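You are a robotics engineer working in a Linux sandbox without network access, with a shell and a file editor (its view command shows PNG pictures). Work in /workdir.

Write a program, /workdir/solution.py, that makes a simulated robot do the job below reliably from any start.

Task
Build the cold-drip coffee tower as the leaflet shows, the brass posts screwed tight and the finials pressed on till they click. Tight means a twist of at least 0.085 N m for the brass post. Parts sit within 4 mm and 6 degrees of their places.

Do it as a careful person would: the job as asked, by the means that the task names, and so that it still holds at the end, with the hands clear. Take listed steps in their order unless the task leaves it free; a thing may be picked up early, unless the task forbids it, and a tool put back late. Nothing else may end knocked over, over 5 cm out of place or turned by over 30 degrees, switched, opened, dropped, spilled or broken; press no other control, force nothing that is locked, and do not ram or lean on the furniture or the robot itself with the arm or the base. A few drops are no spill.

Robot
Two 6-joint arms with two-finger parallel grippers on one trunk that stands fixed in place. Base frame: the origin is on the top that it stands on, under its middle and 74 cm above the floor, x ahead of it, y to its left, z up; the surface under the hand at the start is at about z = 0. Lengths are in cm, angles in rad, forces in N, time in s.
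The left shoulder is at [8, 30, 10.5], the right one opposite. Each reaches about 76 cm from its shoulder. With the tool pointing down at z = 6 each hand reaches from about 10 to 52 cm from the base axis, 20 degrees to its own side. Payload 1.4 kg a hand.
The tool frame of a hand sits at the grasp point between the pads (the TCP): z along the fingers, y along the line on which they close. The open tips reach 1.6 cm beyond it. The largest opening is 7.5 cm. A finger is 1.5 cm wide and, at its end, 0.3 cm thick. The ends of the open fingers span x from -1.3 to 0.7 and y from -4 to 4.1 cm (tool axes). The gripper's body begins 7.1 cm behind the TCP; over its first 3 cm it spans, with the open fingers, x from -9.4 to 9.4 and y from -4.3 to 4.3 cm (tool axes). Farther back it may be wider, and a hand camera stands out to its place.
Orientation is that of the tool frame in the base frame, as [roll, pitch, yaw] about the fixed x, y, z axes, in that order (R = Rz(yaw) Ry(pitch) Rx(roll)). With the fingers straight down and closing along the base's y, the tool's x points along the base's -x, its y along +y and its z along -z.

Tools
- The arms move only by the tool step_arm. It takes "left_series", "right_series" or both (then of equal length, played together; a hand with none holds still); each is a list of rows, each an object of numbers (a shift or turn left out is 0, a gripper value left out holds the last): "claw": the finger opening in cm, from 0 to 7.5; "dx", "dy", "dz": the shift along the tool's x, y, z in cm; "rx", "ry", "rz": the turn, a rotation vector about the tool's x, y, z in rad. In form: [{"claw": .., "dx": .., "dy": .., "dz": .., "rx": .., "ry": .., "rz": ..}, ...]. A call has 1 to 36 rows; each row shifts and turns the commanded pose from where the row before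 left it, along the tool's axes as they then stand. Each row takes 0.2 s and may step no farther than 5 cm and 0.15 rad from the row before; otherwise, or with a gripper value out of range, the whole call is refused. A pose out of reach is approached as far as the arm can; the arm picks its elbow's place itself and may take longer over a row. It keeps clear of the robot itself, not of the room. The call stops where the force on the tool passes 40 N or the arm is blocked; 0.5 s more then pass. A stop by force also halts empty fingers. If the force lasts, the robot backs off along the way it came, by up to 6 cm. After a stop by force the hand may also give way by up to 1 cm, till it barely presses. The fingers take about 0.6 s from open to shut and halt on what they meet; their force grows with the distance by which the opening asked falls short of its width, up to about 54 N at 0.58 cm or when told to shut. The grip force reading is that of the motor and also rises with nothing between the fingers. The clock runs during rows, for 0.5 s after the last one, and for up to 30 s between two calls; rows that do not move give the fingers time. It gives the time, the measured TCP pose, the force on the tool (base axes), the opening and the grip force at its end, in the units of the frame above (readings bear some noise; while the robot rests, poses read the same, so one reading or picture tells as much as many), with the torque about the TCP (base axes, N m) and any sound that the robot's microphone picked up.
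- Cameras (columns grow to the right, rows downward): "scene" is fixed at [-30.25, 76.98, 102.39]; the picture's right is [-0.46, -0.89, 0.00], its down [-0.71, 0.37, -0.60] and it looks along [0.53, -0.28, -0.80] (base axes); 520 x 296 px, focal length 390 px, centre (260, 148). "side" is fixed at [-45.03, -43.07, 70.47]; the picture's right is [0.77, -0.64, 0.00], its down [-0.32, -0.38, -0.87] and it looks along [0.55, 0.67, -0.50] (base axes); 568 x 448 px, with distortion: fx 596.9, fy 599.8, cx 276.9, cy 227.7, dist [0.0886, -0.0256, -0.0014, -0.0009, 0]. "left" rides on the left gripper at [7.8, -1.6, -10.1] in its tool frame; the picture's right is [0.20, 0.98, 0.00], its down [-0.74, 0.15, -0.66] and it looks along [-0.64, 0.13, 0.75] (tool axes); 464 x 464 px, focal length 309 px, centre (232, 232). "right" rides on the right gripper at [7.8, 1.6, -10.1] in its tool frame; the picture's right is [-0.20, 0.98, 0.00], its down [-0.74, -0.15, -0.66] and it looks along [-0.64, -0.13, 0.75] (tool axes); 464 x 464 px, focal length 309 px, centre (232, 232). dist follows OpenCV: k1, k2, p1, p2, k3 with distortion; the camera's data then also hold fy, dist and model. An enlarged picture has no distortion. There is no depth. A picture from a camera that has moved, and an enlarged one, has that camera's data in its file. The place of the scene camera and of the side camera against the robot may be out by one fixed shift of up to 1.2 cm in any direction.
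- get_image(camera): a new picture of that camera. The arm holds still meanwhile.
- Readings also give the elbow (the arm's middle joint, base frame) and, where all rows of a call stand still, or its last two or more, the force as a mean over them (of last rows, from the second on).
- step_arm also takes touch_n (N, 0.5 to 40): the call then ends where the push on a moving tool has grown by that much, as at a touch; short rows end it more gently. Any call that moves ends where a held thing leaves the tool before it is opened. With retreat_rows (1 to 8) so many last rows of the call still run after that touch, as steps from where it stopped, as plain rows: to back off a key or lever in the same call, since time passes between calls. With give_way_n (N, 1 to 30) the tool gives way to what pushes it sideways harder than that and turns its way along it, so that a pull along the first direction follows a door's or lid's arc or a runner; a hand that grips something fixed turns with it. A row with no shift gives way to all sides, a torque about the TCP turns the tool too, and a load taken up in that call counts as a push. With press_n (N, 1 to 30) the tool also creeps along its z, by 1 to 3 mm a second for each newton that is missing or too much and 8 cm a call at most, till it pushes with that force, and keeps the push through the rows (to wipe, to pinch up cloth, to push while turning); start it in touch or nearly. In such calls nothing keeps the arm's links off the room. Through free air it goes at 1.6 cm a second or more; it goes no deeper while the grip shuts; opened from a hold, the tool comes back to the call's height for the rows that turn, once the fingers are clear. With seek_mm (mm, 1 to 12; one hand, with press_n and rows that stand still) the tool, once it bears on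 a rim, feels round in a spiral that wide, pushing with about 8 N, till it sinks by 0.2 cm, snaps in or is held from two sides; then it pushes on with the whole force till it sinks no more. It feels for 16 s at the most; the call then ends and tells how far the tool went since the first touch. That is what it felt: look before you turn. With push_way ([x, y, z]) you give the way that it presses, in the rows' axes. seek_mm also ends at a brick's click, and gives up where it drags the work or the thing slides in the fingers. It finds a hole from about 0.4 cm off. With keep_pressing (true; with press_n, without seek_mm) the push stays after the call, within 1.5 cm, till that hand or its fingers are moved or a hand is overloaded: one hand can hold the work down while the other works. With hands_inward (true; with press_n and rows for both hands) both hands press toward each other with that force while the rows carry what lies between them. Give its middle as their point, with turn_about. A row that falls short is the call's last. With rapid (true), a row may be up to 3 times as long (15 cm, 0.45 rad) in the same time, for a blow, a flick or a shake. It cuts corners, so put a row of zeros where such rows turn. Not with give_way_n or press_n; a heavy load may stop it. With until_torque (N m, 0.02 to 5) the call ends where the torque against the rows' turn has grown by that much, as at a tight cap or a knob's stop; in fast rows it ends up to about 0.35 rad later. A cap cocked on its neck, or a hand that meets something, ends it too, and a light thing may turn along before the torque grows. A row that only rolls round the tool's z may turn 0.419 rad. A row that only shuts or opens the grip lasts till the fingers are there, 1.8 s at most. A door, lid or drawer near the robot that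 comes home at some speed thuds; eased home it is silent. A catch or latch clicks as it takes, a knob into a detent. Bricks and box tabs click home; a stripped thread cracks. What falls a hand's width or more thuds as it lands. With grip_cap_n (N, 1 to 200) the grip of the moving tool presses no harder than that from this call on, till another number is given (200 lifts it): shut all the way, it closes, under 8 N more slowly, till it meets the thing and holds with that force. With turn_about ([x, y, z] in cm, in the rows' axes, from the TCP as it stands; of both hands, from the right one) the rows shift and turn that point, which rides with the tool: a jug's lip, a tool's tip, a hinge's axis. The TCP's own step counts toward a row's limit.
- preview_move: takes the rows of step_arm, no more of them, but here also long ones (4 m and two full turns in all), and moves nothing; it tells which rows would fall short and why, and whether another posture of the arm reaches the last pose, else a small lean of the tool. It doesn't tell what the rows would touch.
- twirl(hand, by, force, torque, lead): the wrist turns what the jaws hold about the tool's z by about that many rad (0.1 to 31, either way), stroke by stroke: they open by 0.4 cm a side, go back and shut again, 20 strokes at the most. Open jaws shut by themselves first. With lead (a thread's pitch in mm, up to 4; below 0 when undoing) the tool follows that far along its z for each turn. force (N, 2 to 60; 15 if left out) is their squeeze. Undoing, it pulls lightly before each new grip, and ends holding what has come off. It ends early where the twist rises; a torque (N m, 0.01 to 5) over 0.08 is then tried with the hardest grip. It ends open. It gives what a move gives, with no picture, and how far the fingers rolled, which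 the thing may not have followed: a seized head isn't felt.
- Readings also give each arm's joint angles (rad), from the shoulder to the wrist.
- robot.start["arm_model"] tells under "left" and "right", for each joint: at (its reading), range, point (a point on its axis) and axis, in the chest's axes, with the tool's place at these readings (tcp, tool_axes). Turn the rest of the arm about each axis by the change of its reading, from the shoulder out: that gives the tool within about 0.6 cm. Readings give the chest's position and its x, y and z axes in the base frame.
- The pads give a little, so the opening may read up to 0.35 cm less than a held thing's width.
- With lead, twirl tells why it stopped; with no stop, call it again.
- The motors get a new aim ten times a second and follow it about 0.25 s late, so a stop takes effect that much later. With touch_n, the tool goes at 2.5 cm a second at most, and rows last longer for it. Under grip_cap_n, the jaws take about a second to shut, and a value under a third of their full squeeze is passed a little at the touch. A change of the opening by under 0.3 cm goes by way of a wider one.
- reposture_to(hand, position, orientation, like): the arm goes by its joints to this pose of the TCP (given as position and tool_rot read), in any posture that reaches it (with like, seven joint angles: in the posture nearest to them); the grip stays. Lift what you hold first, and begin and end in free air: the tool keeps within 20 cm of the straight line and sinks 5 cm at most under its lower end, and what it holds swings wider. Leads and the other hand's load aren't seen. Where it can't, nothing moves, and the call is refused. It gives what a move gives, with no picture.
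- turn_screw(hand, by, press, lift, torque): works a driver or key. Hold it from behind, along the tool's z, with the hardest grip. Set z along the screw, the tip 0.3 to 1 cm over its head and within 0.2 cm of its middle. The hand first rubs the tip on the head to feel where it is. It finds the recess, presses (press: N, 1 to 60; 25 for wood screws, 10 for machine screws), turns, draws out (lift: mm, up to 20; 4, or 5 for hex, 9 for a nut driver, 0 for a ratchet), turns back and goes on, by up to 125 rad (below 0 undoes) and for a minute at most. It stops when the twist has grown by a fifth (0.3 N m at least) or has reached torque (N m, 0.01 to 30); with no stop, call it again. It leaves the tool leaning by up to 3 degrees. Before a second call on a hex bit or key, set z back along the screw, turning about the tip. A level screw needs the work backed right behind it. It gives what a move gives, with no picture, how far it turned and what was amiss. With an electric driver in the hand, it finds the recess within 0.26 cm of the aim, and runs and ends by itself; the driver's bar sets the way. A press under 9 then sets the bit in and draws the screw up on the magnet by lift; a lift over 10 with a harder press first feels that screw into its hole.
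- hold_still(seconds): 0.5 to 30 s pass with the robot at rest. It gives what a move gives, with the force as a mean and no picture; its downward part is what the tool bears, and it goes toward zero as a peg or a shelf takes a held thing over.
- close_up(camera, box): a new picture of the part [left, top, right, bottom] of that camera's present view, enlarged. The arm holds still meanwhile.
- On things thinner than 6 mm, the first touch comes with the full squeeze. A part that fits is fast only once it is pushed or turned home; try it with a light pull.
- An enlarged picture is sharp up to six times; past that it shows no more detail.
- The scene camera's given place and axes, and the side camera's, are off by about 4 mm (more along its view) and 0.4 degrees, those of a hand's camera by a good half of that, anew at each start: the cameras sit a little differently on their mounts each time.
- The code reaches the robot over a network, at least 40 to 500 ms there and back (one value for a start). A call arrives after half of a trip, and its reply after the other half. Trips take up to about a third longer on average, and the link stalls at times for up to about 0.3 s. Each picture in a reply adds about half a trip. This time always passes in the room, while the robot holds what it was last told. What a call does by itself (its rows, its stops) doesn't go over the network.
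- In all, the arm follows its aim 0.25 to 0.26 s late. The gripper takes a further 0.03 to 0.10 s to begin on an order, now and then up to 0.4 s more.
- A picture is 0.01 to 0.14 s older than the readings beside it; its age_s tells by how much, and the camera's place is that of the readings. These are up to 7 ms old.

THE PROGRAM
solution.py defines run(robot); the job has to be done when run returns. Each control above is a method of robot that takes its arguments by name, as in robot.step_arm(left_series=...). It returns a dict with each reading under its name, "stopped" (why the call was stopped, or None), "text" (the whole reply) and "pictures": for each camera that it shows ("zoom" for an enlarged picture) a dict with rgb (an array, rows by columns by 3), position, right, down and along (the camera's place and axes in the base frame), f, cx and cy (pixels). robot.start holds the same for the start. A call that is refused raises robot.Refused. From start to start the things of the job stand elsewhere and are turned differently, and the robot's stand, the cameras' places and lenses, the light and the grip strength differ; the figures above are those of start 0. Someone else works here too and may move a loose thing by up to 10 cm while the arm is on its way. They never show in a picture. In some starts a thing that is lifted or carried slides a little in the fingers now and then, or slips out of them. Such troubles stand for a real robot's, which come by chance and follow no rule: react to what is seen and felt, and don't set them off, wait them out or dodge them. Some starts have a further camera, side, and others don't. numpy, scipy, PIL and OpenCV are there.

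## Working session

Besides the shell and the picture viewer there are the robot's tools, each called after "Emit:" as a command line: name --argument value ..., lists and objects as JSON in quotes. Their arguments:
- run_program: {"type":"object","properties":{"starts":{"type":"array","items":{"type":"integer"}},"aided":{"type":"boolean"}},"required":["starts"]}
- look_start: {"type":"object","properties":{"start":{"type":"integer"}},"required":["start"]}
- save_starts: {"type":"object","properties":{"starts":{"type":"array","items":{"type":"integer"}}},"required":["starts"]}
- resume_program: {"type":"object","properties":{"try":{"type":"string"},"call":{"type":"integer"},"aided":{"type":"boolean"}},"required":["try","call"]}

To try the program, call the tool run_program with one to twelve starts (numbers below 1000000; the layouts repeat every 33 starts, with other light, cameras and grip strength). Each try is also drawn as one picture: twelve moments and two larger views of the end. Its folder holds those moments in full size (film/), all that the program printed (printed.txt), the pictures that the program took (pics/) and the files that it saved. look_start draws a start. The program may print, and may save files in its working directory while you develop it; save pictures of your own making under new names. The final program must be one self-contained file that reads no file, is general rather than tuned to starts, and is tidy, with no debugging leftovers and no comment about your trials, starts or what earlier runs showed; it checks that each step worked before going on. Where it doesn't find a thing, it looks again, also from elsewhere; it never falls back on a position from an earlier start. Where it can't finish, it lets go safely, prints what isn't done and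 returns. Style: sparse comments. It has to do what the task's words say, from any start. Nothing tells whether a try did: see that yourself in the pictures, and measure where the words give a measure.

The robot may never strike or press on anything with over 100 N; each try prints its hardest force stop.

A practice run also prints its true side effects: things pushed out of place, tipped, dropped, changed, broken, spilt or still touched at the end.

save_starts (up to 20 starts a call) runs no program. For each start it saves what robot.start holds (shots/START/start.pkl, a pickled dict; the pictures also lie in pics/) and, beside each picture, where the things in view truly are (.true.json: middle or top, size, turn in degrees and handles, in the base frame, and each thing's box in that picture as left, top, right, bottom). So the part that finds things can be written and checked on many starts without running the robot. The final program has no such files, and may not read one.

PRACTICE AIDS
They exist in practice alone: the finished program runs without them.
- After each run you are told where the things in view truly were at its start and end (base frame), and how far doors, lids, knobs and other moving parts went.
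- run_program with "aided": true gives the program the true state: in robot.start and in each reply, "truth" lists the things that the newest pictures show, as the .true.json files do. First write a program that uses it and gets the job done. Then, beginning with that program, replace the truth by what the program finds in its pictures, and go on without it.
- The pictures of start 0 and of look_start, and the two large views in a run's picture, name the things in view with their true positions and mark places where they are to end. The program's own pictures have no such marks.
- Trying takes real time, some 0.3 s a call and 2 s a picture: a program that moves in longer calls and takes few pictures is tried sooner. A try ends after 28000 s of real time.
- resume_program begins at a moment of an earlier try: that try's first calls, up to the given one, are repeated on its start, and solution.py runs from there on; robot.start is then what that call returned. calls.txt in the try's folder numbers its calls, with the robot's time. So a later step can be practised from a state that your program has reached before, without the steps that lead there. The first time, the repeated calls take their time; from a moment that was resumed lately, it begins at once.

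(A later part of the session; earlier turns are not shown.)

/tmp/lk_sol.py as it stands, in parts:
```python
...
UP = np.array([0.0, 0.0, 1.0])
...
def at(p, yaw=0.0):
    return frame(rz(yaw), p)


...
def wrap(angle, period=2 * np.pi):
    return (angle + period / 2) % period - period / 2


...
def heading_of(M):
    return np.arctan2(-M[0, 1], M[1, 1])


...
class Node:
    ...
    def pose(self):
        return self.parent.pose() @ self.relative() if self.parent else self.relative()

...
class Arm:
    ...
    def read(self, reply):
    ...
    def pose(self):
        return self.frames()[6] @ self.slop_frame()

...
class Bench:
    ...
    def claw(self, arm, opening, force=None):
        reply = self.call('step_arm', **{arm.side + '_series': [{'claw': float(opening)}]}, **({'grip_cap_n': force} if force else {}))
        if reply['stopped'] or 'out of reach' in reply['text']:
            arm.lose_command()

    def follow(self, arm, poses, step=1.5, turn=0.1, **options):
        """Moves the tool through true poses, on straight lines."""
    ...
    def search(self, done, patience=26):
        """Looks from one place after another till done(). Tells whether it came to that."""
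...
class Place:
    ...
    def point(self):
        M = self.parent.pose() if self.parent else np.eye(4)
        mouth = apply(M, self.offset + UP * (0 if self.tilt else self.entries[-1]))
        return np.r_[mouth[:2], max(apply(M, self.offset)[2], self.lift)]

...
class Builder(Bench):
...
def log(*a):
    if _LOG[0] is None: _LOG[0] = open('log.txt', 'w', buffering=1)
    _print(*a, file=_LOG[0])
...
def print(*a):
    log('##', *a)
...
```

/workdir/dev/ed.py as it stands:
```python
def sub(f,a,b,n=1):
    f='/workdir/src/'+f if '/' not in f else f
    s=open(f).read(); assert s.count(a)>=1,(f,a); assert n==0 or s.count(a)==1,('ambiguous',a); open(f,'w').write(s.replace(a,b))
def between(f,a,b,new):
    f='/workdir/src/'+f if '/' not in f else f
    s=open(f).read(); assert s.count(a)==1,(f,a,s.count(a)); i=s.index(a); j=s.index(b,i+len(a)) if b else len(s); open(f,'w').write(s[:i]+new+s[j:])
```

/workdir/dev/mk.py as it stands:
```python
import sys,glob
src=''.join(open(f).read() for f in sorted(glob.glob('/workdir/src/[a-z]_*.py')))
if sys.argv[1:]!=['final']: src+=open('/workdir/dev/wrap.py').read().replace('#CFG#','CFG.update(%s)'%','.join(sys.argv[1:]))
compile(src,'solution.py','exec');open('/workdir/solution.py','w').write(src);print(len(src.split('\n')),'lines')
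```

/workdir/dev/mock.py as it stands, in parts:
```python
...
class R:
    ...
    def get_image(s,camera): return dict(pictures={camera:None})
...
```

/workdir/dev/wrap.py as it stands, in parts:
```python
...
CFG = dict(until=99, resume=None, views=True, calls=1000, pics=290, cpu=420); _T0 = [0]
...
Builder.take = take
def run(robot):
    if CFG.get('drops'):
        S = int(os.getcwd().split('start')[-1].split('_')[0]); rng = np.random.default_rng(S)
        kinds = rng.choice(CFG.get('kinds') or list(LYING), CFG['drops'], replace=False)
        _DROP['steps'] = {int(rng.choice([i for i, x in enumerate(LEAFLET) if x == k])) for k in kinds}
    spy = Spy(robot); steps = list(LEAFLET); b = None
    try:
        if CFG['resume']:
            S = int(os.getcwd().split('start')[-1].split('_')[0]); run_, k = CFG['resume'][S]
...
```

```bash
cd /workdir; cat > my/t1.py <<'E'
import re,glob,numpy as np,collections
D=collections.defaultdict(list);T=collections.defaultdict(list)
for f in glob.glob('data/027/*/log.txt'):
    tk=None
    for l in open(f):
        m=re.match(r' > take St\(\w (\w+)',l)
        if m: tk=m.group(1)[:5]
        elif l.startswith((' > ','##')) or 'claw 0.0' in l: tk=None
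        if ' look left' in l or ' look right' in l:
            it=re.findall(r'(\w+)L:([\d.]+)/(\d+)',l)
            for k,q,c in it:
                if int(c)>70: D[k].append(float(q))
            if tk and (c:=[float(q) for k,q,c in it if k==tk]): T[tk].append(max(c))
for k in D: print(k,len(D[k]),np.percentile(D[k],[1,5,10,25,50]).round(2),'take',len(T[k]),np.sort(T[k])[:12])
E
python my/t1.py; cat src/d_see.py
```

```text
colla 66 [0.6  0.66 0.69 0.75 0.82] take 24 [0.62 0.66 0.69 0.69 0.69 0.69 0.7  0.71 0.72 0.73 0.75 0.75]
finia 417 [0.13 0.68 0.78 0.84 0.88] take 92 [0.04 0.1  0.22 0.42 0.45 0.45 0.45 0.51 0.52 0.65 0.67 0.68]
brass 182 [0.25 0.66 0.69 0.77 0.81] take 41 [0.66 0.68 0.73 0.73 0.74 0.78 0.78 0.8  0.81 0.81 0.81 0.81]
black 316 [0.17 0.73 0.75 0.81 0.85] take 80 [0.73 0.74 0.74 0.76 0.77 0.77 0.78 0.8  0.8  0.8  0.81 0.81]
valve 132 [0.15 0.28 0.43 0.77 0.83] take 22 [0.8  0.81 0.83 0.83 0.83 0.84 0.84 0.85 0.85 0.86 0.86 0.87]
base 29 [0.85 0.85 0.86 0.88 0.9 ] take 0 []
deck 347 [0.71 0.8  0.82 0.86 0.89] take 48 [0.79 0.79 0.82 0.82 0.82 0.82 0.85 0.86 0.86 0.87 0.87 0.87]
narro 143 [0.05 0.57 0.59 0.66 0.71] take 32 [0.02 0.02 0.06 0.08 0.08 0.09 0.45 0.58 0.62 0.67 0.68 0.69]
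filte 93 [0.67 0.69 0.71 0.74 0.77] take 24 [0.62 0.69 0.71 0.71 0.72 0.72 0.73 0.74 0.74 0.74 0.77 0.77]
beake 102 [0.6  0.64 0.66 0.71 0.76] take 42 [0.05 0.67 0.7  0.71 0.72 0.73 0.73 0.75 0.76 0.76 0.76 0.76]
lid 131 [0.68 0.72 0.74 0.79 0.84] take 29 [0.64 0.69 0.69 0.71 0.72 0.73 0.75 0.76 0.76 0.78 0.79 0.79]
wide 113 [0.59 0.61 0.61 0.68 0.75] take 24 [0.53 0.62 0.65 0.67 0.69 0.73 0.74 0.74 0.78 0.78 0.78 0.78]
sprea 119 [0.63 0.65 0.67 0.72 0.77] take 26 [0.15 0.64 0.64 0.64 0.66 0.66 0.67 0.69 0.69 0.7  0.7  0.71]


# ---------------------------------------------------------------- finding things

# log(red / green), log(blue / green) and log(green), each against the table's: the mean and the spread
GLASS, STEEL = ((-0.11, 0.01, -0.28), (0.05, 0.07, 0.35)), ((0.01, -0.08, -0.25), (0.06, 0.16, 0.55))
BRASS, WALNUT = ((0.36, -1.4, -0.55), (0.18, 0.45, 0.45)), ((0.43, -0.48, -0.6), (0.13, 0.16, 0.45))
COLOURS = {
    'base': WALNUT, 'deck': WALNUT, 'brass': BRASS, 'valve': BRASS, 'finial': BRASS, 'filter': STEEL, 'spreader': STEEL,
    'beaker': GLASS, 'narrow': GLASS, 'wide': GLASS, 'lid': ((0.24, -0.44, -0.07), (0.08, 0.14, 0.3)),
    'black': ((0.05, -0.05, -1.8), (0.25, 0.25, 0.5)), 'collar': ((0.03, -0.05, -1.1), (0.1, 0.18, 0.55)),
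}
STANDS_AT = {'deck': 1.4, **{kind: place[2] for kind, place in RACK}}
STEP, CELL = 0.3, 16
CORNER = np.array([-10.0, -72.0])
CELLS = np.array(list(itertools.product(range(18), range(35))))
SPOTS = np.c_[CORNER + (CELLS + 0.5) * CELL * STEP, np.full(len(CELLS), 1.0)]
REACHED = (SPOTS[:, 0] > -5) & (np.min([norm(SPOTS[:, :2] - foot_of(side)[:2], axis=1) for side in SIDES], 0) < 68)


def tint(rgb):
    logs = np.log(rgb + 6)
    return np.stack([logs[..., 0] - logs[..., 1], logs[..., 2] - logs[..., 1], logs[..., 1]], -1)


def unhidden(X, eye, blocks, margin):
    clear = np.ones(len(X), bool)
    for block, M in blocks:
        A = inverse(M)
        clear[clear] = ~block.hides(apply(A, X[clear]), apply(A, eye), margin)
    return clear


def inner_points(kind):
    _, _, z0, z1, r, _, bore, _ = max(SHAPES[kind], key=lambda s: s[4] * (s[3] - s[2] + s[4] + s[6]))
    if kind == 'valve':
        return np.outer([2, 3.5, 5, 6.5, 7.9, 8.6], UP)
    if z1 - z0 > r:
        return np.c_[circle(0.3 * r, 8), np.linspace(z0, z1, 10)[1:-1]]
    return np.c_[circle((r + max(bore, 0.3 * r)) / 2, 8), np.full(8, z1)]


def standing(z):
    return [at(UP * z)]


def lying(kind):
    """The poses in which a part may lie with its middle over the origin."""
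    M = frame(ry(LYING[kind]), (-np.sin(LYING[kind]) * HEIGHT[kind] / 2, 0, lift_of(kind, LYING[kind])))
    return [frame(rz(yaw)) @ M for yaw in np.arange(0, 360, 4 if HEIGHT[kind] > 8 else 10) * DEG]


def peaks(scores, poses, count):
    """The best scores that stand out from their neighbours, each with its pose."""
    best = scores.max(0)
    index = np.argwhere((best > 0.25) & (best == cv2.dilate(best, np.ones((9, 9)))))
    index = index[np.argsort(-best[tuple(index.T)])[:count]]
    return [(best[i, j], at((*(CORNER + (i * STEP, j * STEP)), 0)) @ poses[np.argmax(scores[:, i, j])]) for i, j in index]


class Scan:
    """How well a part, at each point of the table, fits one picture."""

    def __init__(self, picture, blocks, table):
        self.picture, self.C = picture, picture.camera.pose()
        eye = self.C[:3, 3]
        pixels = np.stack(np.meshgrid(*[np.arange(0, n, 6) + 3.0 for n in picture.size]), -1)
        clear = unhidden(picture.on_plane(pixels.reshape(-1, 2), 1.0), eye, blocks, 0.2).reshape(pixels.shape[:2])
        self.clear = np.kron(clear, np.ones((6, 6), bool))[:picture.size[1], :picture.size[0]] & picture.known
        self.clear[[0, -1]] = self.clear[:, [0, -1]] = False
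        uv, depth = picture.project(SPOTS, self.C)
        reach = 4 * picture.focal[0] / np.maximum(depth, 5)
        near = (np.abs(uv - picture.size / 2) < picture.size / 2 + reach[:, None]).all(1)
        self.shown, self.tints = near & (depth > 5) & (depth < 0.3 * picture.focal[0]), tint(picture.smooth) - table

    def likeness(self, kind, x, y):
        mean, sigma = np.float32(COLOURS[kind])
        return np.exp(-0.3 * (((self.tints[y, x] - mean) / sigma) ** 2).sum(-1))

    def pixels(self, places, offsets):
        K = np.c_[np.diag(self.picture.focal), self.picture.centre]
        K = np.vstack([K, UP]) @ self.C[:3, :3].T
        h = np.float32(K @ (places - self.C[:3, 3]).T)[:, :, None] + np.float32(K @ offsets.T)[:, None]
        depth = np.maximum(h[2], 1)
        return [np.clip(h[k] / depth, 0, self.picture.size[k] - 1).astype(int) for k in (0, 1)]

    def colour(self, kind, places, offsets):
        x, y = self.pixels(places, offsets)
        seen = self.clear[y, x]
        return (self.likeness(kind, x, y) * seen).sum(1) / np.maximum(seen.sum(1), 0.6 * seen.shape[1])

    def scores(self, kind, poses, cells=REACHED):
        scores = np.zeros((len(poses), *(CELLS.max(0) + 1) * CELL), np.float32)
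        grid, inner = np.array(list(itertools.product(range(CELL), repeat=2))), [apply(M, inner_points(kind)) for M in poses]
        for cell in CELLS[cells & self.shown]:
            index = cell * CELL + grid
            places = np.c_[CORNER + index * STEP, np.zeros(len(index))]
            if len(poses) > 1 and self.colour(kind, places, apply(poses[0], [UP * HEIGHT[kind] / 2])).max() < 0.15:
                continue
            for layer, M, offsets in zip(scores, poses, inner):
                colour = self.colour(kind, places, offsets)
                likely = colour > 0.2
                if likely.any():
                    layer[tuple(index[likely].T)] = self.edges(kind, places[likely], M) * np.sqrt(colour[likely])
        return scores

    def edges(self, kind, places, M):
        middle = places.mean(0)
        eye = apply(inverse(M), self.C[:3, 3] - middle)
        X, way = outline(kind, eye, norm(eye), 0.12 * max(RADIUS[kind], 2) + 0.1)
        shown = ~hidden_by(kind, X, eye) & (norm(X[:, :2], axis=1) > 6 if RADIUS[kind] > 6 else True)
        X, way = apply(M, X[shown]), way[shown] @ M[:3, :3].T
        along = self.picture.project(middle + X + 0.01 * way, self.C)[0] - self.picture.project(middle + X, self.C)[0]
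        scale = 2 ** int(np.clip(np.log2(STEP * self.picture.focal[0] / norm(eye) / 1.6), 0, 2))
        maps = self.picture.edge_maps(scale)
        x, y = self.pixels(places, X)
        seen = self.clear[y, x]
        strength = maps[direction_bin(along[:, ::-1] * [-1, 1]), np.minimum(y // scale, maps.shape[1] - 1),
                        np.minimum(x // scale, maps.shape[2] - 1)]
        return (strength * seen).sum(1) / np.maximum(seen.sum(1), 0.75 * len(X))

    def rack_poses(self, members):
        """The best fitting pose of the rack with these (kind, place) on it."""
        scores = {kind: self.scores(kind, standing(STANDS_AT[kind])) for kind in {kind for kind, _ in members}}
        maps = {kind: cv2.dilate(layers[0], np.ones((2, 2))) for kind, layers in scores.items()}
        poses = np.array([peak @ at((0, 0, 0), yaw) @ at((-place[0], -place[1], 0)) for kind, place in members
                          for _, peak in peaks(scores[kind], standing(0), 4) for yaw in np.arange(0, 360, 2) * DEG])
        if not len(poses):
            return []
        total = 0
        for kind, place in members:
            index = np.round(((poses @ np.r_[place, 1])[:, :2] - CORNER) / STEP).astype(int)
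            total = total + maps[kind][tuple(np.clip(index, 0, np.array(maps[kind].shape) - 1).T)]
        return [poses[np.argmax(total)]] if total.max() > 0.25 * len(members) else []
```

```bash
cd /workdir; grep -n "until_torque\|STEP [0-3] \|set_down St(. brass" data/027/34/log.txt | sed -e 's/  */ /g' | cut -c1-230 | head -50; cat runs/027_start34/printed.txt | head; ls runs/027_start34
```

```text
44:STEP 0 brass call 34 t 54.5 cpu 12
56: > set_down St(l brass h-16 lean22 cost0.6 at [41.84 17.22 2.72])
93: 65 t106 step l n22 {'until_torque': 0.12} [42.2, 18.12, 10.63] F [-2.8, -0.5, -0.1] Tz 0.04 w 1.6 59.0 
97: 69 t121 step l n22 {'until_torque': 0.12} [42.2, 18.06, 10.61] F [-4.1, 0.1, 0.3] Tz 0.06 w 1.61 59.4 
101: 73 t129 step l n22 {'until_torque': 0.12} [41.9, 17.81, 10.64] F [-2.7, 0.8, -0.1] Tz -0.06 w 1.6 59.3 stopped in row 4 (left hand): the torque grew by the amount asked; the commanded pose is now the measured one stopped in r
104: 76 t132 step l n23 {'until_torque': 0.16} [41.88, 17.8, 10.68] F [-3.2, 2.0, 0.1] Tz -0.08 w 1.61 58.6 stopped in row 3 (left hand): the torque grew by the amount asked; the commanded pose is now the measured one stopped in r
107: 79 t141 step l n22 {'until_torque': 0.16} [41.85, 18.09, 10.32] F [1.8, -1.3, 5.6] Tz 0.11 w 1.6 59.0 
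108: 80 t146 step l n22 {'until_torque': 0.16} [42.13, 18.01, 10.68] F [0.1, -0.9, 3.1] Tz 0.06 w 1.59 59.2 
112: 84 t155 step l n22 {'until_torque': 0.12} [41.8, 17.86, 10.42] F [-3.3, 0.1, 0.2] Tz -0.08 w 1.59 59.1 stopped in row 6 (left hand): the torque grew by the amount asked; the commanded pose is now the measured one stopped in r
115: 87 t159 step l n20 {'until_torque': 0.16} [41.77, 17.93, 10.33] F [-2.1, -0.2, 0.3] Tz -0.05 w 1.61 58.8 stopped in row 6 (left hand): the torque grew by the amount asked; the commanded pose is now the measured one stopped in
118: 90 t172 step l n36 {'until_torque': 0.16} [42.15, 18.12, 10.55] F [-3.1, 0.2, -0.4] Tz 0.05 w 1.62 59.5 
122: 94 t180 step l n22 {'until_torque': 0.12} [41.83, 17.73, 10.57] F [-3.9, 0.8, -0.2] Tz -0.08 w 1.6 59.0 stopped in row 3 (left hand): the torque grew by the amount asked; the commanded pose is now the measured one stopped in 
125: 97 t183 step l n23 {'until_torque': 0.16} [41.81, 17.72, 10.56] F [-3.5, 2.0, 0.4] Tz -0.07 w 1.6 59.2 stopped in row 3 (left hand): the torque grew by the amount asked; the commanded pose is now the measured one stopped in r
128: 100 t192 step l n23 {'until_torque': 0.16} [41.71, 18.1, 10.2] F [1.4, -0.2, 3.0] Tz 0.04 w 1.6 59.3 
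129: 101 t197 step l n22 {'until_torque': 0.16} [42.12, 18.11, 10.53] F [-4.0, 0.9, 0.7] Tz 0.08 w 1.61 59.0 
133: 105 t205 step l n22 {'until_torque': 0.12} [41.8, 17.73, 10.56] F [-3.7, 0.8, 0.1] Tz -0.06 w 1.6 58.7 stopped in row 4 (left hand): the torque grew by the amount asked; the commanded pose is now the measured one stopped in r
136: 108 t211 step l n22 {'until_torque': 0.16} [41.66, 17.92, 10.32] F [-3.5, 0.7, -1.1] Tz -0.08 w 1.61 59.1 stopped in row 12 (left hand): the torque grew by the amount asked; the commanded pose is now the measured one stopped 
139: 111 t224 step l n35 {'until_torque': 0.16} [42.14, 18.13, 10.6] F [-3.7, 1.6, -0.5] Tz 0.03 w 1.59 58.9 
143: 115 t232 step l n22 {'until_torque': 0.12} [41.88, 17.77, 10.62] F [-3.9, -0.1, -0.1] Tz -0.05 w 1.6 59.4 stopped in row 4 (left hand): the torque grew by the amount asked; the commanded pose is now the measured one stopped i
146: 118 t236 step l n23 {'until_torque': 0.16} [41.86, 17.74, 10.58] F [-3.7, 1.0, 0.5] Tz -0.07 w 1.61 58.6 stopped in row 3 (left hand): the torque grew by the amount asked; the commanded pose is now the measured one stopped in
151:STEP 1 brass call 122 t 240.2 cpu 18
161: > set_down St(l brass h-29 lean22 cost0.4 at [33.71 12.23 2.74])
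192: 147 t289 step l n28 {'until_torque': 0.12} [34.19, 13.75, 10.57] F [4.1, -4.1, 4.7] Tz 0.07 w 1.61 58.8 
196: 151 t307 step l n28 {'until_torque': 0.12} [34.22, 13.75, 10.69] F [3.1, -2.4, 2.5] Tz 0.04 w 1.61 58.7 
200: 155 t327 step l n28 {'until_torque': 0.12} [34.21, 13.77, 10.63] F [2.8, -3.7, 2.4] Tz 0.09 w 1.6 58.6 
204: 159 t346 step l n28 {'until_torque': 0.12} [34.25, 13.79, 10.58] F [3.1, -2.4, 1.3] Tz 0.01 w 1.57 59.0 
208: 163 t363 step l n28 {'until_torque': 0.12} [34.29, 13.84, 10.67] F [2.7, -2.1, 2.0] Tz 0.02 w 1.6 59.1 
212: 167 t376 step l n28 {'until_torque': 0.12} [33.81, 13.47, 10.88] F [2.3, 0.3, 0.6] Tz -0.14 w 1.59 59.0 stopped in row 11 (left hand): the torque grew by the amount asked; the commanded pose is now the measured one stopped in
215: 170 t380 step l n20 {'until_torque': 0.16} [33.78, 13.43, 10.84] F [1.9, -0.8, 0.3] Tz 0.05 w 1.57 59.1 stopped in row 6 (left hand): the torque grew by the amount asked; the commanded pose is now the measured one stopped in 
220:STEP 2 brass call 174 t 384.8 cpu 23
230: > set_down St(l brass h-11 lean22 cost0.3 at [33.52 21.8 2.72])
265: 203 t437 step l n28 {'until_torque': 0.12} [34.01, 22.81, 10.54] F [2.6, -0.1, 4.2] Tz 0.08 w 1.56 58.5 
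269: 207 t455 step l n28 {'until_torque': 0.12} [34.01, 22.85, 10.58] F [1.6, -1.7, 2.3] Tz 0.08 w 1.6 59.1 
273: 211 t471 step l n28 {'until_torque': 0.12} [33.99, 22.76, 10.53] F [3.1, 1.2, 2.8] Tz 0.09 w 1.58 59.6 
277: 215 t487 step l n28 {'until_torque': 0.12} [33.99, 22.77, 10.53] F [1.0, 0.9, 0.7] Tz 0.03 w 1.61 59.4 
281: 219 t504 step l n28 {'until_torque': 0.12} [33.93, 22.75, 10.5] F [4.0, 0.1, 3.2] Tz 0.02 w 1.63 59.3 
285: 223 t516 step l n28 {'until_torque': 0.12} [33.65, 22.37, 10.88] F [3.4, 0.3, 3.2] Tz -0.21 w 1.59 59.0 stopped in row 13 (left hand): the torque grew by the amount asked; the commanded pose is now the measured one stopped in
288: 226 t524 step l n19 {'until_torque': 0.16} [33.93, 22.46, 10.85] F [0.2, 0.7, 0.0] Tz -0.08 w 1.58 58.8 stopped in row 15 (left hand): the torque grew by the amount asked; the commanded pose is now the measured one stopped in
291: 229 t527 step l n27 {'until_torque': 0.16} [33.91, 22.47, 10.81] F [0.3, 0.9, 0.4] Tz -0.09 w 1.6 59.3 stopped in row 4 (left hand): the torque grew by the amount asked; the commanded pose is now the measured one stopped in r
296:STEP 3 beaker call 233 t 532.0 cpu 30
steps 19 calls 736 pics 175 cpu 122
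calls.txt
ck00.pkl
ck01.pkl
ck02.pkl
ck03.pkl
ck04.pkl
ck05.pkl
ck06.pkl
ck07.pkl
ck08.pkl
ck09.pkl
ck10.pkl
ck11.pkl
ck12.pkl
ck13.pkl
ck14.pkl
ck15.pkl
ck16.pkl
ck17.pkl
ck18.pkl
ck19.pkl
film
film.png
log.txt
looks
moves.pkl
pics
printed.txt
solution.py
views
```

```bash
cd /workdir; export OMP_NUM_THREADS=1; cat > my/t1.py <<'E'
import re,glob
for f in sorted(glob.glob('data/02[67]/*/log.txt')):
    out=[];cur=''
    for l in open(f):
        if l.startswith(' > tighten'): 
            if cur: out.append(cur)
            cur=''
        if 'until_torque' in l:
            m=re.search(r'stopped in row (\d+)',l);n=re.search(r' n(\d+)',l).group(1)
            cur+=(('f' if '0.12' in l[:60] else 's')+m.group(1) if m else '.' if '0.12' in l[:60] else ',')
    print(f[5:11],' | '.join(out+[cur]))
E
python my/t1.py
python - <<'E'
exec(open('/workdir/dev/ed.py').read())
sub('/workdir/dev/wrap.py','def run(robot):','''_rise = Builder.rise
def rise(b, station):
    if CFG.get('probe') and station.place.kind == 'brass' and station.place.parent and station.place.parent.state == 'built' and station.place.parent.kind == 'brass':
        arm, place = station.arm, station.place; b.claw(arm, 0, 200); h0 = heading_of(arm.pose())
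        for k in range(1, 11):
            b.follow(arm, [at(place.point() - UP * 0.12, h0 - 0.05 * k) @ station.grip], 4, 0.06, free=False, rest=2)
            T = b.robot.get_image(camera='scene')['truth'] if k % 2 == 0 else []
            log('PROBE', k, 'turned %.3f' % -wrap(heading_of(arm.pose()) - h0), [(t['name'][:8], t.get('turn', t.get('turned', t.get('yaw'))), t['centre']) for t in T if ('brass post' in t['name'] or 'base' in t['name']) and norm(np.array(t['centre'][:2]) - place.point()[:2]) < 7], T[0].keys() if k == 2 else '')
        b.claw(arm, place.opening)
        b.follow(arm, [at(place.point(), station.heading) @ station.grip], 4, 0.1)
    _rise(b, station)
Builder.rise = rise
def run(robot):''')
E
python dev/mk.py until=1 probe=True
```

```text
026/16 .......f14s4 | ......f18s4 | .....f12s5
026/20 .....f13,,f3,,f3,,f3s4 | .....f13s5 | .....f12s4
026/22 .....f12s4 | .....f11s5 | .....f11s5
026/25 .....f28s4 | .....f12s4 | .....f12s5
026/26 .....f11s4
026/27 .....f11s4 | .....f11s7 | .....f12s4
026/28 .....f12s10 | .....f12s5 | .....f12s4
026/29 .....f12s4 | f4,,....f11s5 | .....f12s4
026/30 .....f12s4 | ..f9,,f4,,.f12s4 | .....f13s5
026/31 .....f12s4 | .....f13s4 | .....f15s4
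026/32 .......f15s5 | .....f12s5 | f3,,.f3s5,,f3,,f4,,f4s21s9
026/43 f4,,....f11s8 | .....f12s5 | .....f10s7
027/25 ....f7,,f4,,f3s5 | .....f14s4 | .....f13s4
027/26 .....f11s8 | .....f13s4 | .....f12s5
027/27 .....f12s5 | .....f13s8 | .....f12s4
027/31 .....f12s4 | .....f14s4 | .....f13s4
027/33 .....f12s6 | .....f11s7 | .....f12s4
027/34 ..f4s3,,f6s6,f3s3,,f4s12,f4s3 | .....f11s6 | .....f13s15s4
027/35 .....f14s5 | .....f13s5 | .....f14s4
027/36 .....f28s4 | ...f4,,.f12s4 | .....f11s4
027/37 ......f18s4 | .....f11s5 | f8s4s4,,f27,f4s5s4,,f3,,f4,,f4s4
027/38 ......f17s7 | .....f11s7 | .....f12s4
027/39 .....f13s4 | .....f12s4 | .....f13,,f3,,f3s4
027/40 f7,,....f12s5 | .....f12s4 | .....f12s4
2480 lines
```

Emit:
run_program --starts '[34,35,38,41]' --aided true

```text
start 34: the program ran to its end; ended at 249 s after 138 calls; force stops 0; side effects: none; picture: runs/028_start34/film.png
truly, at the start (base frame, cm): tall glass beaker middle [50.5, 21.7, 3.7], turned -16.0 degrees; beaker collar middle [22.2, -13.9, 0.9], turned -6.0 degrees; narrow coffee glass middle [56.7, 0.0, 3.3], turned 110.0 degrees; stemmed steel filter middle [21.0, 4.4, 1.9], turned -23.0 degrees; steel drip spreader middle [47.9, -22.6, 0.9], turned 9.0 degrees; wide water glass middle [10.4, 1.0, 3.6], turned -130.0 degrees; wooden water lid middle [42.9, 1.1, 0.9], turned 125.0 degrees; brass drip valve middle [29.4, 50.7, 5.8], turned -91.0 degrees; round deck middle [44.1, 37.7, 1.9], turned -94.0 degrees; round deck middle [45.1, 54.7, 1.9], turned -94.0 degrees; black post middle [26.2, 33.3, 6.3], turned -91.0 degrees; black post middle [26.3, 38.8, 6.3], turned -91.0 degrees; black post middle [26.5, 44.3, 6.3], turned -91.0 degrees; brass post middle [31.8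, 33.2, 6.7], turned -91.0 degrees; brass finial middle [12.1, 39.8, 1.1], turned -27.0 degrees; brass post middle [31.9, 38.7, 6.7], turned -91.0 degrees
truly, at the end (base frame, cm): tall glass beaker middle [50.5, 21.7, 3.7], turned -16.0 degrees; beaker collar middle [22.2, -13.9, 0.9], turned -6.0 degrees; narrow coffee glass middle [56.7, 0.0, 3.3], turned 110.0 degrees; stemmed steel filter middle [21.0, 4.4, 1.9], turned -23.0 degrees; steel drip spreader middle [47.9, -22.6, 0.9], turned 9.0 degrees; wide water glass middle [10.4, 1.0, 3.6], turned -130.0 degrees; wooden water lid middle [42.9, 1.1, 0.9], turned 125.0 degrees; round deck middle [44.1, 37.7, 1.9], turned -94.0 degrees; round deck middle [45.1, 54.7, 1.9], turned -94.0 degrees; black post middle [26.2, 33.3, 6.3], turned -91.0 degrees; black post middle [26.3, 38.8, 6.3], turned -91.0 degrees; black post middle [26.5, 44.3, 6.3], turned -91.0 degrees; brass post middle [42.0, 17.1, 8.4], turned 23.0 degrees; brass finial middle [12.1, 39.8, 1.1], turned -27.0 degrees; brass post middle [31.9, 38.7, 6.7], turned -91.0 degrees; brass finial middle [15.0, 19.3, 1.1], turned 8.0 degrees
steps 1 calls 134 pics 28 cpu 17

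start 35: the program ran to its end; ended at 211 s after 98 calls; force stops 0; side effects: none; picture: runs/028_start35/film.png
truly, at the start (base frame, cm): tall glass beaker middle [37.2, -18.2, 3.7], turned -142.0 degrees; beaker collar middle [15.4, -5.8, 0.9], turned 48.0 degrees; stemmed steel filter middle [29.6, -4.6, 1.9], turned -157.0 degrees; steel drip spreader middle [15.9, -17.6, 0.9], turned -69.0 degrees; wide water glass middle [11.9, 10.7, 3.6], turned 12.0 degrees; wooden water lid middle [49.8, -16.3, 0.9], turned -142.0 degrees; brass drip valve middle [25.5, 49.9, 5.8], turned -91.0 degrees; round deck middle [40.1, 39.5, 1.9], turned -93.0 degrees; round deck middle [41.1, 56.5, 1.9], turned -93.0 degrees; black post middle [22.4, 32.5, 6.3], turned -91.0 degrees; black post middle [22.5, 38.0, 6.3], turned -91.0 degrees; black post middle [22.6, 43.5, 6.3], turned -91.0 degrees; brass post middle [28.0, 32.4, 6.7], turned -91.0 degrees; brass finial middle [21.7, 26.1, 1.1], turned -1.0 degrees; brass post middle [28.1, 37.9, 6.7], turned -91.0 degrees; brass finial middle [49.5, 18.1, 1.1], turned -120.0 degrees
truly, at the end (base frame, cm): tall glass beaker middle [37.2, -18.2, 3.7], turned -142.0 degrees; beaker collar middle [15.4, -5.8, 0.9], turned 48.0 degrees; narrow coffee glass middle [49.2, 4.5, 3.3], turned -88.0 degrees; stemmed steel filter middle [29.6, -4.6, 1.9], turned -157.0 degrees; steel drip spreader middle [15.9, -17.6, 0.9], turned -69.0 degrees; wide water glass middle [11.9, 10.7, 3.6], turned 12.0 degrees; wooden water lid middle [49.8, -16.3, 0.9], turned -142.0 degrees; brass drip valve middle [25.5, 49.9, 5.8], turned -91.0 degrees; round deck middle [40.1, 39.5, 1.9], turned -93.0 degrees;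 round deck middle [41.1, 56.5, 1.9], turned -93.0 degrees; black post middle [22.4, 32.5, 6.3], turned -91.0 degrees; black post middle [22.5, 38.0, 6.3], turned -91.0 degrees; black post middle [22.6, 43.5, 6.3], turned -91.0 degrees; brass post middle [42.0, 17.0, 8.3], turned -129.0 degrees; brass finial middle [21.7, 26.1, 1.1], turned -1.0 degrees; brass post middle [28.1, 37.9, 6.7], turned -91.0 degrees
steps 1 calls 94 pics 24 cpu 17

start 38: the program ran to its end; ended at 237 s after 114 calls; force stops 0; side effects: none; picture: runs/028_start38/film.png
truly, at the start (base frame, cm): tall glass beaker middle [52.4, -19.1, 3.7], turned -32.0 degrees; beaker collar middle [22.6, -50.3, 0.9], turned -51.0 degrees; narrow coffee glass middle [50.3, -10.0, 3.3], turned 0.0 degrees; stemmed steel filter middle [46.9, -37.0, 1.9], turned 52.0 degrees; steel drip spreader middle [50.3, -47.7, 0.9], turned -117.0 degrees; wide water glass middle [35.8, -41.5, 3.6], turned 33.0 degrees; wooden water lid middle [15.6, -39.7, 0.9], turned -26.0 degrees; brass drip valve middle [28.8, 20.3, 5.8], turned -88.0 degrees; round deck middle [44.0, 5.8, 1.9], turned -88.0 degrees; round deck middle [43.4, 22.8, 1.9], turned -88.0 degrees; black post middle [26.6, 2.7, 6.3], turned -88.0 degrees; black post middle [26.4, 8.2, 6.3], turned -88.0 degrees; black post middle [26.2, 13.7, 6.3], turned -88.0 degrees; brass post middle [32.2, 2.9, 6.7], turned -88.0 degrees; brass finial middle [13.3, 4.1, 1.1], turned -114.0 degrees; brass post middle [32.0, 8.4, 6.7], turned -88.0 degrees
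truly, at the end (base frame, cm): tall glass beaker middle [52.4, -19.1, 3.7], turned -32.0 degrees; beaker collar middle [22.6, -50.3, 0.9], turned -51.0 degrees; narrow coffee glass middle [50.3, -10.0, 3.3], turned 0.0 degrees; stemmed steel filter middle [46.9, -37.0, 1.9], turned 52.0 degrees; steel drip spreader middle [50.3, -47.7, 0.9], turned -117.0 degrees; wide water glass middle [35.8, -41.5, 3.6], turned 33.0 degrees; wooden water lid middle [15.6, -39.7, 0.9], turned -26.0 degrees; round deck middle [44.0, 5.8, 1.9], turned -88.0 degrees; round deck middle [43.4, 22.8, 1.9], turned -88.0 degrees; black post middle [26.6, 2.7, 6.3], turned -88.0 degrees; black post middle [26.4, 8.2, 6.3], turned -88.0 degrees; black post middle [26.2, 13.7, 6.3], turned -88.0 degrees; brass post middle [42.0, -13.1, 8.3], turned -139.0 degrees; brass finial middle [13.3, 4.1, 1.1], turned -114.0 degrees; brass post middle [32.0, 8.4, 6.7], turned -88.0 degrees; brass finial middle [24.8, -37.3, 1.1], turned -145.0 degrees
steps 1 calls 110 pics 31 cpu 18

start 41: the program ran to its end; ended at 235 s after 110 calls; force stops 0; side effects: none; picture: runs/028_start41/film.png
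truly, at the start (base frame, cm): tall glass beaker middle [52.0, 24.1, 3.7], turned -104.0 degrees; beaker collar middle [22.9, 28.1, 0.9], turned 100.0 degrees; narrow coffee glass middle [38.1, -15.0, 3.3], turned -60.0 degrees; stemmed steel filter middle [12.5, 21.8, 1.9], turned 176.0 degrees; steel drip spreader middle [18.7, -12.6, 0.9], turned -151.0 degrees; wide water glass middle [11.7, 8.4, 3.6], turned 168.0 degrees; wooden water lid middle [49.5, 3.8, 0.9], turned 120.0 degrees; brass drip valve middle [26.2, 63.1, 5.8], turned -93.0 degrees; round deck middle [40.8, 46.4, 1.9], turned -97.0 degrees; round deck middle [42.8, 63.3, 1.9], turned -97.0 degrees; black post middle [22.6, 45.8, 6.3], turned -93.0 degrees; black post middle [22.8, 51.3, 6.3], turned -93.0 degrees; black post middle [23.1, 56.8, 6.3], turned -93.0 degrees; brass post middle [28.2, 45.5, 6.7], turned -93.0 degrees; brass finial middle [10.7, 45.0, 1.1], turned 49.0 degrees; brass post middle [28.4, 51.0, 6.7], turned -93.0 degrees
truly, at the end (base frame, cm): tall glass beaker middle [52.0, 24.1, 3.7], turned -104.0 degrees; beaker collar middle [22.9, 28.1, 0.9], turned 100.0 degrees; narrow coffee glass middle [38.1, -15.0, 3.3], turned -60.0 degrees; stemmed steel filter middle [12.5, 21.8, 1.9], turned 176.0 degrees; steel drip spreader middle [18.7, -12.6, 0.9], turned -151.0 degrees; wide water glass middle [11.7, 8.4, 3.6], turned 168.0 degrees; wooden water lid middle [49.5, 3.8, 0.9], turned 120.0 degrees; brass drip valve middle [26.2, 63.1, 5.8], turned -93.0 degrees; round deck middle [40.8, 46.4, 1.9], turned -97.0 degrees; round deck middle [42.8, 63.3, 1.9], turned -97.0 degrees; black post middle [22.6, 45.8, 6.3], turned -93.0 degrees; black post middle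 [22.8, 51.3, 6.3], turned -93.0 degrees; black post middle [23.1, 56.8, 6.3], turned -93.0 degrees; brass post middle [42.0, 27.1, 8.3], turned -132.0 degrees; brass finial middle [10.7, 45.0, 1.1], turned 49.0 degrees; brass post middle [28.4, 51.0, 6.7], turned -93.0 degrees
steps 1 calls 106 pics 31 cpu 20
```

```bash
cd /workdir; for s in 34 35 38 41; do echo == $s; grep "until_torque" runs/028_start$s/log.txt | sed -e 's/  */ /g' -e 's/the torque grew.*//' | cut -c1-150; grep -B1 PROBE runs/028_start$s/log.txt | sed -e 's/  */ /g' -e 's/.*\] F/F/' | grep -v '^--' | paste - - | cut -c1-250; done
```

```text
== 34
 54 t77 step l n22 {'until_torque': 0.12} [41.91, 17.85, 10.62] F [-1.5, 1.2, 0.7] Tz -0.07 w 1.58 59.3 stopped in row 4 (left hand): 
 57 t85 step l n22 {'until_torque': 0.16} [41.86, 18.12, 10.23] F [-0.4, -0.3, 3.4] Tz 0.03 w 1.58 59.4 
 58 t90 step l n22 {'until_torque': 0.16} [42.14, 18.01, 10.6] F [-1.0, 1.0, 2.2] Tz 0.07 w 1.58 58.8 
 62 t98 step l n22 {'until_torque': 0.12} [41.85, 17.78, 10.53] F [-3.0, 0.6, 0.0] Tz -0.05 w 1.63 59.2 stopped in row 4 (left hand): 
 65 t102 step l n22 {'until_torque': 0.16} [41.82, 17.79, 10.52] F [-4.2, 0.3, -0.2] Tz -0.12 w 1.59 59.4 stopped in row 5 (left hand): 
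 68 t111 step l n22 {'until_torque': 0.16} [41.77, 18.15, 10.15] F [-2.2, 1.4, 0.5] Tz 0.03 w 1.64 59.1 
 69 t116 step l n21 {'until_torque': 0.16} [42.16, 18.23, 10.51] F [-0.7, -0.7, 1.3] Tz 0.07 w 1.64 59.4 
 73 t124 step l n22 {'until_torque': 0.12} [41.85, 17.8, 10.54] F [-3.8, 1.1, 0.2] Tz -0.06 w 1.59 58.6 stopped in row 4 (left hand): 
 76 t128 step l n22 {'until_torque': 0.16} [41.84, 17.81, 10.57] F [-3.7, 1.6, -0.9] Tz -0.07 w 1.63 59.1 stopped in row 4 (left hand): 
 79 t137 step l n22 {'until_torque': 0.16} [41.8, 18.17, 10.2] F [-0.8, -0.6, 3.1] Tz 0.04 w 1.6 59.3 
 80 t142 step l n22 {'until_torque': 0.16} [42.16, 18.15, 10.55] F [-3.1, 1.0, 0.4] Tz 0.05 w 1.6 58.9 
 84 t150 step l n22 {'until_torque': 0.12} [41.84, 17.77, 10.53] F [-2.6, 0.5, 0.1] Tz -0.05 w 1.6 58.7 stopped in row 4 (left hand): 
 87 t156 step l n23 {'until_torque': 0.16} [41.72, 17.95, 10.31] F [-3.5, 1.9, -1.0] Tz -0.13 w 1.61 59.0 stopped in row 12 (left hand): 
 90 t161 step l n36 {'until_torque': 0.16} [41.73, 18.01, 10.32] F [-2.4, 0.3, -0.5] Tz -0.1 w 1.56 58.9 stopped in row 6 (left hand): 
 93 t174 step l n33 {'until_torque': 0.16} [42.21, 18.19, 10.56] F [-5.4, 0.8, 1.7] Tz 0.05 w 1.62 58.9 
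 97 t188 step l n22 {'until_torque': 0.12} [42.2, 18.22, 10.56] F [-1.1, 0.8, 1.0] Tz 0.03 w 1.61 59.0 
 101 t197 step l n22 {'until_torque': 0.12} [41.89, 17.84, 10.5] F [-3.9, 1.3, 0.7] Tz -0.06 w 1.61 58.8 stopped in row 4 (left hand): 
 104 t206 step l n22 {'until_torque': 0.16} [41.85, 18.17, 10.14] F [2.9, -2.1, 4.5] Tz 0.08 w 1.57 58.7 
 105 t211 step l n22 {'until_torque': 0.16} [42.17, 18.16, 10.47] F [-2.4, -0.6, 1.1] Tz 0.02 w 1.57 59.5 
 109 t219 step l n22 {'until_torque': 0.12} [41.86, 17.8, 10.52] F [-2.8, 1.2, 0.3] Tz -0.03 w 1.57 59.3 stopped in row 4 (left hand): 
 112 t223 step l n23 {'until_torque': 0.16} [41.83, 17.74, 10.54] F [-3.4, 1.7, -0.1] Tz -0.04 w 1.63 59.3 stopped in row 4 (left hand): 
F [4.5, -2.4, 1.9] Tz 0.06 w 1.6 58.7 	PROBE 1 turned 0.051 [] 
F [3.9, -2.9, 1.4] Tz 0.04 w 1.6 59.0 	PROBE 2 turned 0.103 [('brass po', 46.0, [42.0, 17.1, 8.4])] dict_keys(['name', 'centre', 'size', 'yaw', 'tilt', 'foot_top_z'])
F [4.8, -2.5, 2.5] Tz 0.07 w 1.6 59.3 	PROBE 3 turned 0.152 [] 
F [5.6, -3.0, 1.6] Tz 0.07 w 1.6 59.0 	PROBE 4 turned 0.202 [('brass po', 40.0, [42.0, 17.1, 8.4])] 
F [3.9, -2.4, 0.4] Tz 0.09 w 1.6 58.6 	PROBE 5 turned 0.250 [] 
F [1.9, -2.3, -1.1] Tz 0.06 w 1.6 58.7 	PROBE 6 turned 0.294 [('brass po', 35.0, [42.1, 17.1, 8.4])] 
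F [3.6, -2.1, 1.2] Tz 0.07 w 1.6 59.0 	PROBE 7 turned 0.345 [] 
F [3.1, -1.9, 1.2] Tz 0.05 w 1.6 59.3 	PROBE 8 turned 0.392 [('brass po', 29.0, [42.1, 17.1, 8.4])] 
F [1.6, -0.5, -0.3] Tz 0.09 w 1.6 58.5 	PROBE 9 turned 0.449 [] 
F [4.4, -1.2, -0.7] Tz 0.06 w 1.6 58.6 	PROBE 10 turned 0.498 [('brass po', 23.0, [42.1, 17.1, 8.4])] 
== 35
 49 t87 step l n28 {'until_torque': 0.12} [42.05, 17.11, 10.61] F [6.7, -2.7, 4.1] Tz 0.03 w 1.6 54.2 
 53 t106 step l n28 {'until_torque': 0.12} [42.05, 17.16, 10.57] F [5.8, -0.8, 2.6] Tz 0.08 w 1.62 54.7 
 57 t125 step l n28 {'until_torque': 0.12} [42.05, 17.13, 10.55] F [4.2, -1.1, 1.4] Tz 0.05 w 1.58 53.9 
 61 t144 step l n28 {'until_torque': 0.12} [42.06, 17.13, 10.58] F [2.7, 0.2, 0.0] Tz 0.04 w 1.58 53.3 
 65 t163 step l n28 {'until_torque': 0.12} [42.05, 17.15, 10.6] F [6.0, -3.0, 3.1] Tz 0.03 w 1.59 54.9 
 69 t177 step l n28 {'until_torque': 0.12} [42.03, 17.22, 10.73] F [2.1, 0.8, 0.9] Tz -0.17 w 1.56 54.6 stopped in row 14 (left hand): 
 72 t181 step l n34 {'until_torque': 0.16} [41.95, 17.17, 10.71] F [-1.2, 0.6, 0.9] Tz -0.03 w 1.59 53.6 stopped in row 5 (left hand): 
F [4.7, -2.0, 2.1] Tz 0.3 w 1.61 54.6 	PROBE 1 turned 0.019 [] 
F [-5.7, 2.0, -1.1] Tz 0.21 w 1.61 53.8 	PROBE 2 turned 0.075 [('brass po', -129.0, [42.0, 17.0, 8.3])] dict_keys(['name', 'centre', 'size', 'yaw', 'tilt', 'foot_top_z'])
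F [-6.1, 1.9, -1.6] Tz 0.18 w 1.61 54.0 	PROBE 3 turned 0.136 [] 
F [-3.4, 0.7, 0.1] Tz 0.19 w 1.66 54.0 	PROBE 4 turned 0.178 [('brass po', -129.0, [42.0, 17.0, 8.3])] 
F [-6.6, 2.2, -1.0] Tz 0.28 w 1.66 53.6 	PROBE 5 turned 0.223 [] 
F [-5.3, 1.1, 0.0] Tz 0.28 w 1.66 53.9 	PROBE 6 turned 0.263 [('brass po', -129.0, [42.0, 17.0, 8.3])] 
F [-5.5, 1.9, 0.0] Tz 0.32 w 1.61 54.1 	PROBE 7 turned 0.315 [] 
F [-3.3, 2.4, 0.2] Tz 0.37 w 1.6 54.1 	PROBE 8 turned 0.359 [('brass po', -129.0, [42.0, 17.0, 8.3])] 
F [-6.0, 2.0, -0.8] Tz 0.36 w 1.61 54.3 	PROBE 9 turned 0.412 [] 
F [-6.9, 3.6, -0.6] Tz 0.29 w 1.6 54.1 	PROBE 10 turned 0.470 [('brass po', -129.0, [42.0, 17.0, 8.3])] 
== 38
 61 t108 step r n23 {'until_torque': 0.12} [41.98, -13.2, 10.74] F [-1.9, -1.5, 1.8] Tz 0.04 w 1.58 51.6 
 65 t124 step r n23 {'until_torque': 0.12} [42.0, -13.16, 10.76] F [-5.2, -2.2, 1.9] Tz 0.05 w 1.62 52.6 
 69 t140 step r n23 {'until_torque': 0.12} [42.05, -13.23, 10.73] F [2.1, -0.9, 5.1] Tz 0.08 w 1.62 52.1 
 73 t157 step r n23 {'until_torque': 0.12} [42.03, -13.21, 10.75] F [-5.1, -3.3, 0.6] Tz 0.07 w 1.58 52.3 
 77 t172 step r n23 {'until_torque': 0.12} [42.03, -13.19, 10.7] F [-4.8, -3.9, 0.4] Tz 0.06 w 1.59 51.8 
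 81 t188 step r n23 {'until_torque': 0.12} [42.03, -13.17, 10.68] F [-4.0, -3.5, 0.3] Tz 0.06 w 1.62 52.3 
 85 t202 step r n23 {'until_torque': 0.12} [41.9, -13.34, 10.61] F [0.5, -0.8, 0.2] Tz -0.13 w 1.59 51.5 stopped in row 16 (right hand): 
 88 t207 step r n17 {'until_torque': 0.16} [41.96, -13.39, 10.61] F [1.1, -0.2, 2.2] Tz -0.22 w 1.58 52.6 stopped in row 6 (right hand): 
F [-1.0, -1.4, 2.6] Tz 0.21 w 1.61 52.1 	PROBE 1 turned 0.020 [] 
F [-0.2, -0.5, 2.2] Tz 0.3 w 1.61 52.3 	PROBE 2 turned 0.053 [('brass po', -139.0, [42.0, -13.1, 8.3])] dict_keys(['name', 'centre', 'size', 'yaw', 'tilt', 'foot_top_z'])
F [0.8, -0.6, 3.2] Tz 0.35 w 1.61 52.3 	PROBE 3 turned 0.104 [] 
F [3.5, -0.7, 6.0] Tz 0.27 w 1.61 51.7 	PROBE 4 turned 0.165 [('brass po', -139.0, [42.0, -13.1, 8.3])] 
F [-4.2, -2.7, 1.5] Tz 0.21 w 1.61 52.8 	PROBE 5 turned 0.219 [] 
F [2.5, 0.5, 6.2] Tz 0.24 w 1.61 52.4 	PROBE 6 turned 0.263 [('brass po', -139.0, [42.0, -13.1, 8.3])] 
F [-1.9, -0.9, -0.4] Tz 0.3 w 1.6 52.4 	PROBE 7 turned 0.310 [] 
F [-4.4, -3.9, 0.5] Tz 0.34 w 1.6 52.1 	PROBE 8 turned 0.357 [('brass po', -139.0, [42.0, -13.1, 8.3])] 
F [-3.1, -1.5, 0.4] Tz 0.46 w 1.6 51.9 	PROBE 9 turned 0.396 [] 
F [5.0, 1.0, 7.0] Tz 0.35 w 1.6 51.7 	PROBE 10 turned 0.454 [('brass po', -139.0, [42.0, -13.1, 8.3])] 
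== 41
 61 t117 step l n28 {'until_torque': 0.12} [42.21, 26.78, 10.44] F [-5.3, 2.3, 0.1] Tz 0.07 w 1.56 58.1 
 65 t137 step l n28 {'until_torque': 0.12} [42.2, 26.67, 10.48] F [3.1, -0.3, 0.2] Tz 0.09 w 1.6 58.1 
 69 t155 step l n28 {'until_torque': 0.12} [42.21, 26.75, 10.54] F [3.7, 0.5, -0.1] Tz 0.06 w 1.59 58.2 
 73 t173 step l n28 {'until_torque': 0.12} [42.21, 26.76, 10.58] F [5.1, 0.6, 0.7] Tz 0.07 w 1.58 58.1 
 77 t190 step l n28 {'until_torque': 0.12} [42.18, 26.75, 10.57] F [2.0, 0.2, 0.3] Tz 0.07 w 1.57 58.0 
 81 t202 step l n28 {'until_torque': 0.12} [41.97, 27.04, 10.68] F [4.9, 1.2, 4.6] Tz -0.23 w 1.6 58.3 stopped in row 14 (left hand): 
 84 t206 step l n35 {'until_torque': 0.16} [41.93, 27.02, 10.57] F [2.6, 0.8, 1.7] Tz -0.19 w 1.59 58.0 stopped in row 4 (left hand): 
F [-1.0, 0.2, -0.5] Tz 0.24 w 1.59 58.4 	PROBE 1 turned 0.014 [] 
F [-6.1, 0.2, -3.8] Tz 0.32 w 1.58 58.0 	PROBE 2 turned 0.061 [('brass po', -132.0, [42.0, 27.1, 8.3])] dict_keys(['name', 'centre', 'size', 'yaw', 'tilt', 'foot_top_z'])
F [-7.9, 1.2, -3.1] Tz 0.39 w 1.58 57.9 	PROBE 3 turned 0.112 [] 
F [-3.6, 0.0, -2.8] Tz 0.3 w 1.58 58.2 	PROBE 4 turned 0.162 [('brass po', -132.0, [42.0, 27.1, 8.3])] 
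F [-6.9, 0.7, -4.0] Tz 0.3 w 1.58 57.8 	PROBE 5 turned 0.223 [] 
F [-5.3, 0.3, -1.2] Tz 0.29 w 1.58 58.0 	PROBE 6 turned 0.271 [('brass po', -132.0, [42.0, 27.1, 8.3])] 
F [-6.0, 1.2, -1.7] Tz 0.18 w 1.58 57.7 	PROBE 7 turned 0.328 [] 
F [-6.0, 0.3, -3.0] Tz 0.27 w 1.58 57.8 	PROBE 8 turned 0.367 [('brass po', -132.0, [42.0, 27.1, 8.3])] 
F [-7.3, 0.9, -4.5] Tz 0.33 w 1.58 58.1 	PROBE 9 turned 0.414 [] 
F [-1.6, 1.5, -0.6] Tz 0.38 w 1.58 57.9 	PROBE 10 turned 0.454 [('brass po', -132.0, [42.1, 27.1, 8.3])] 
```

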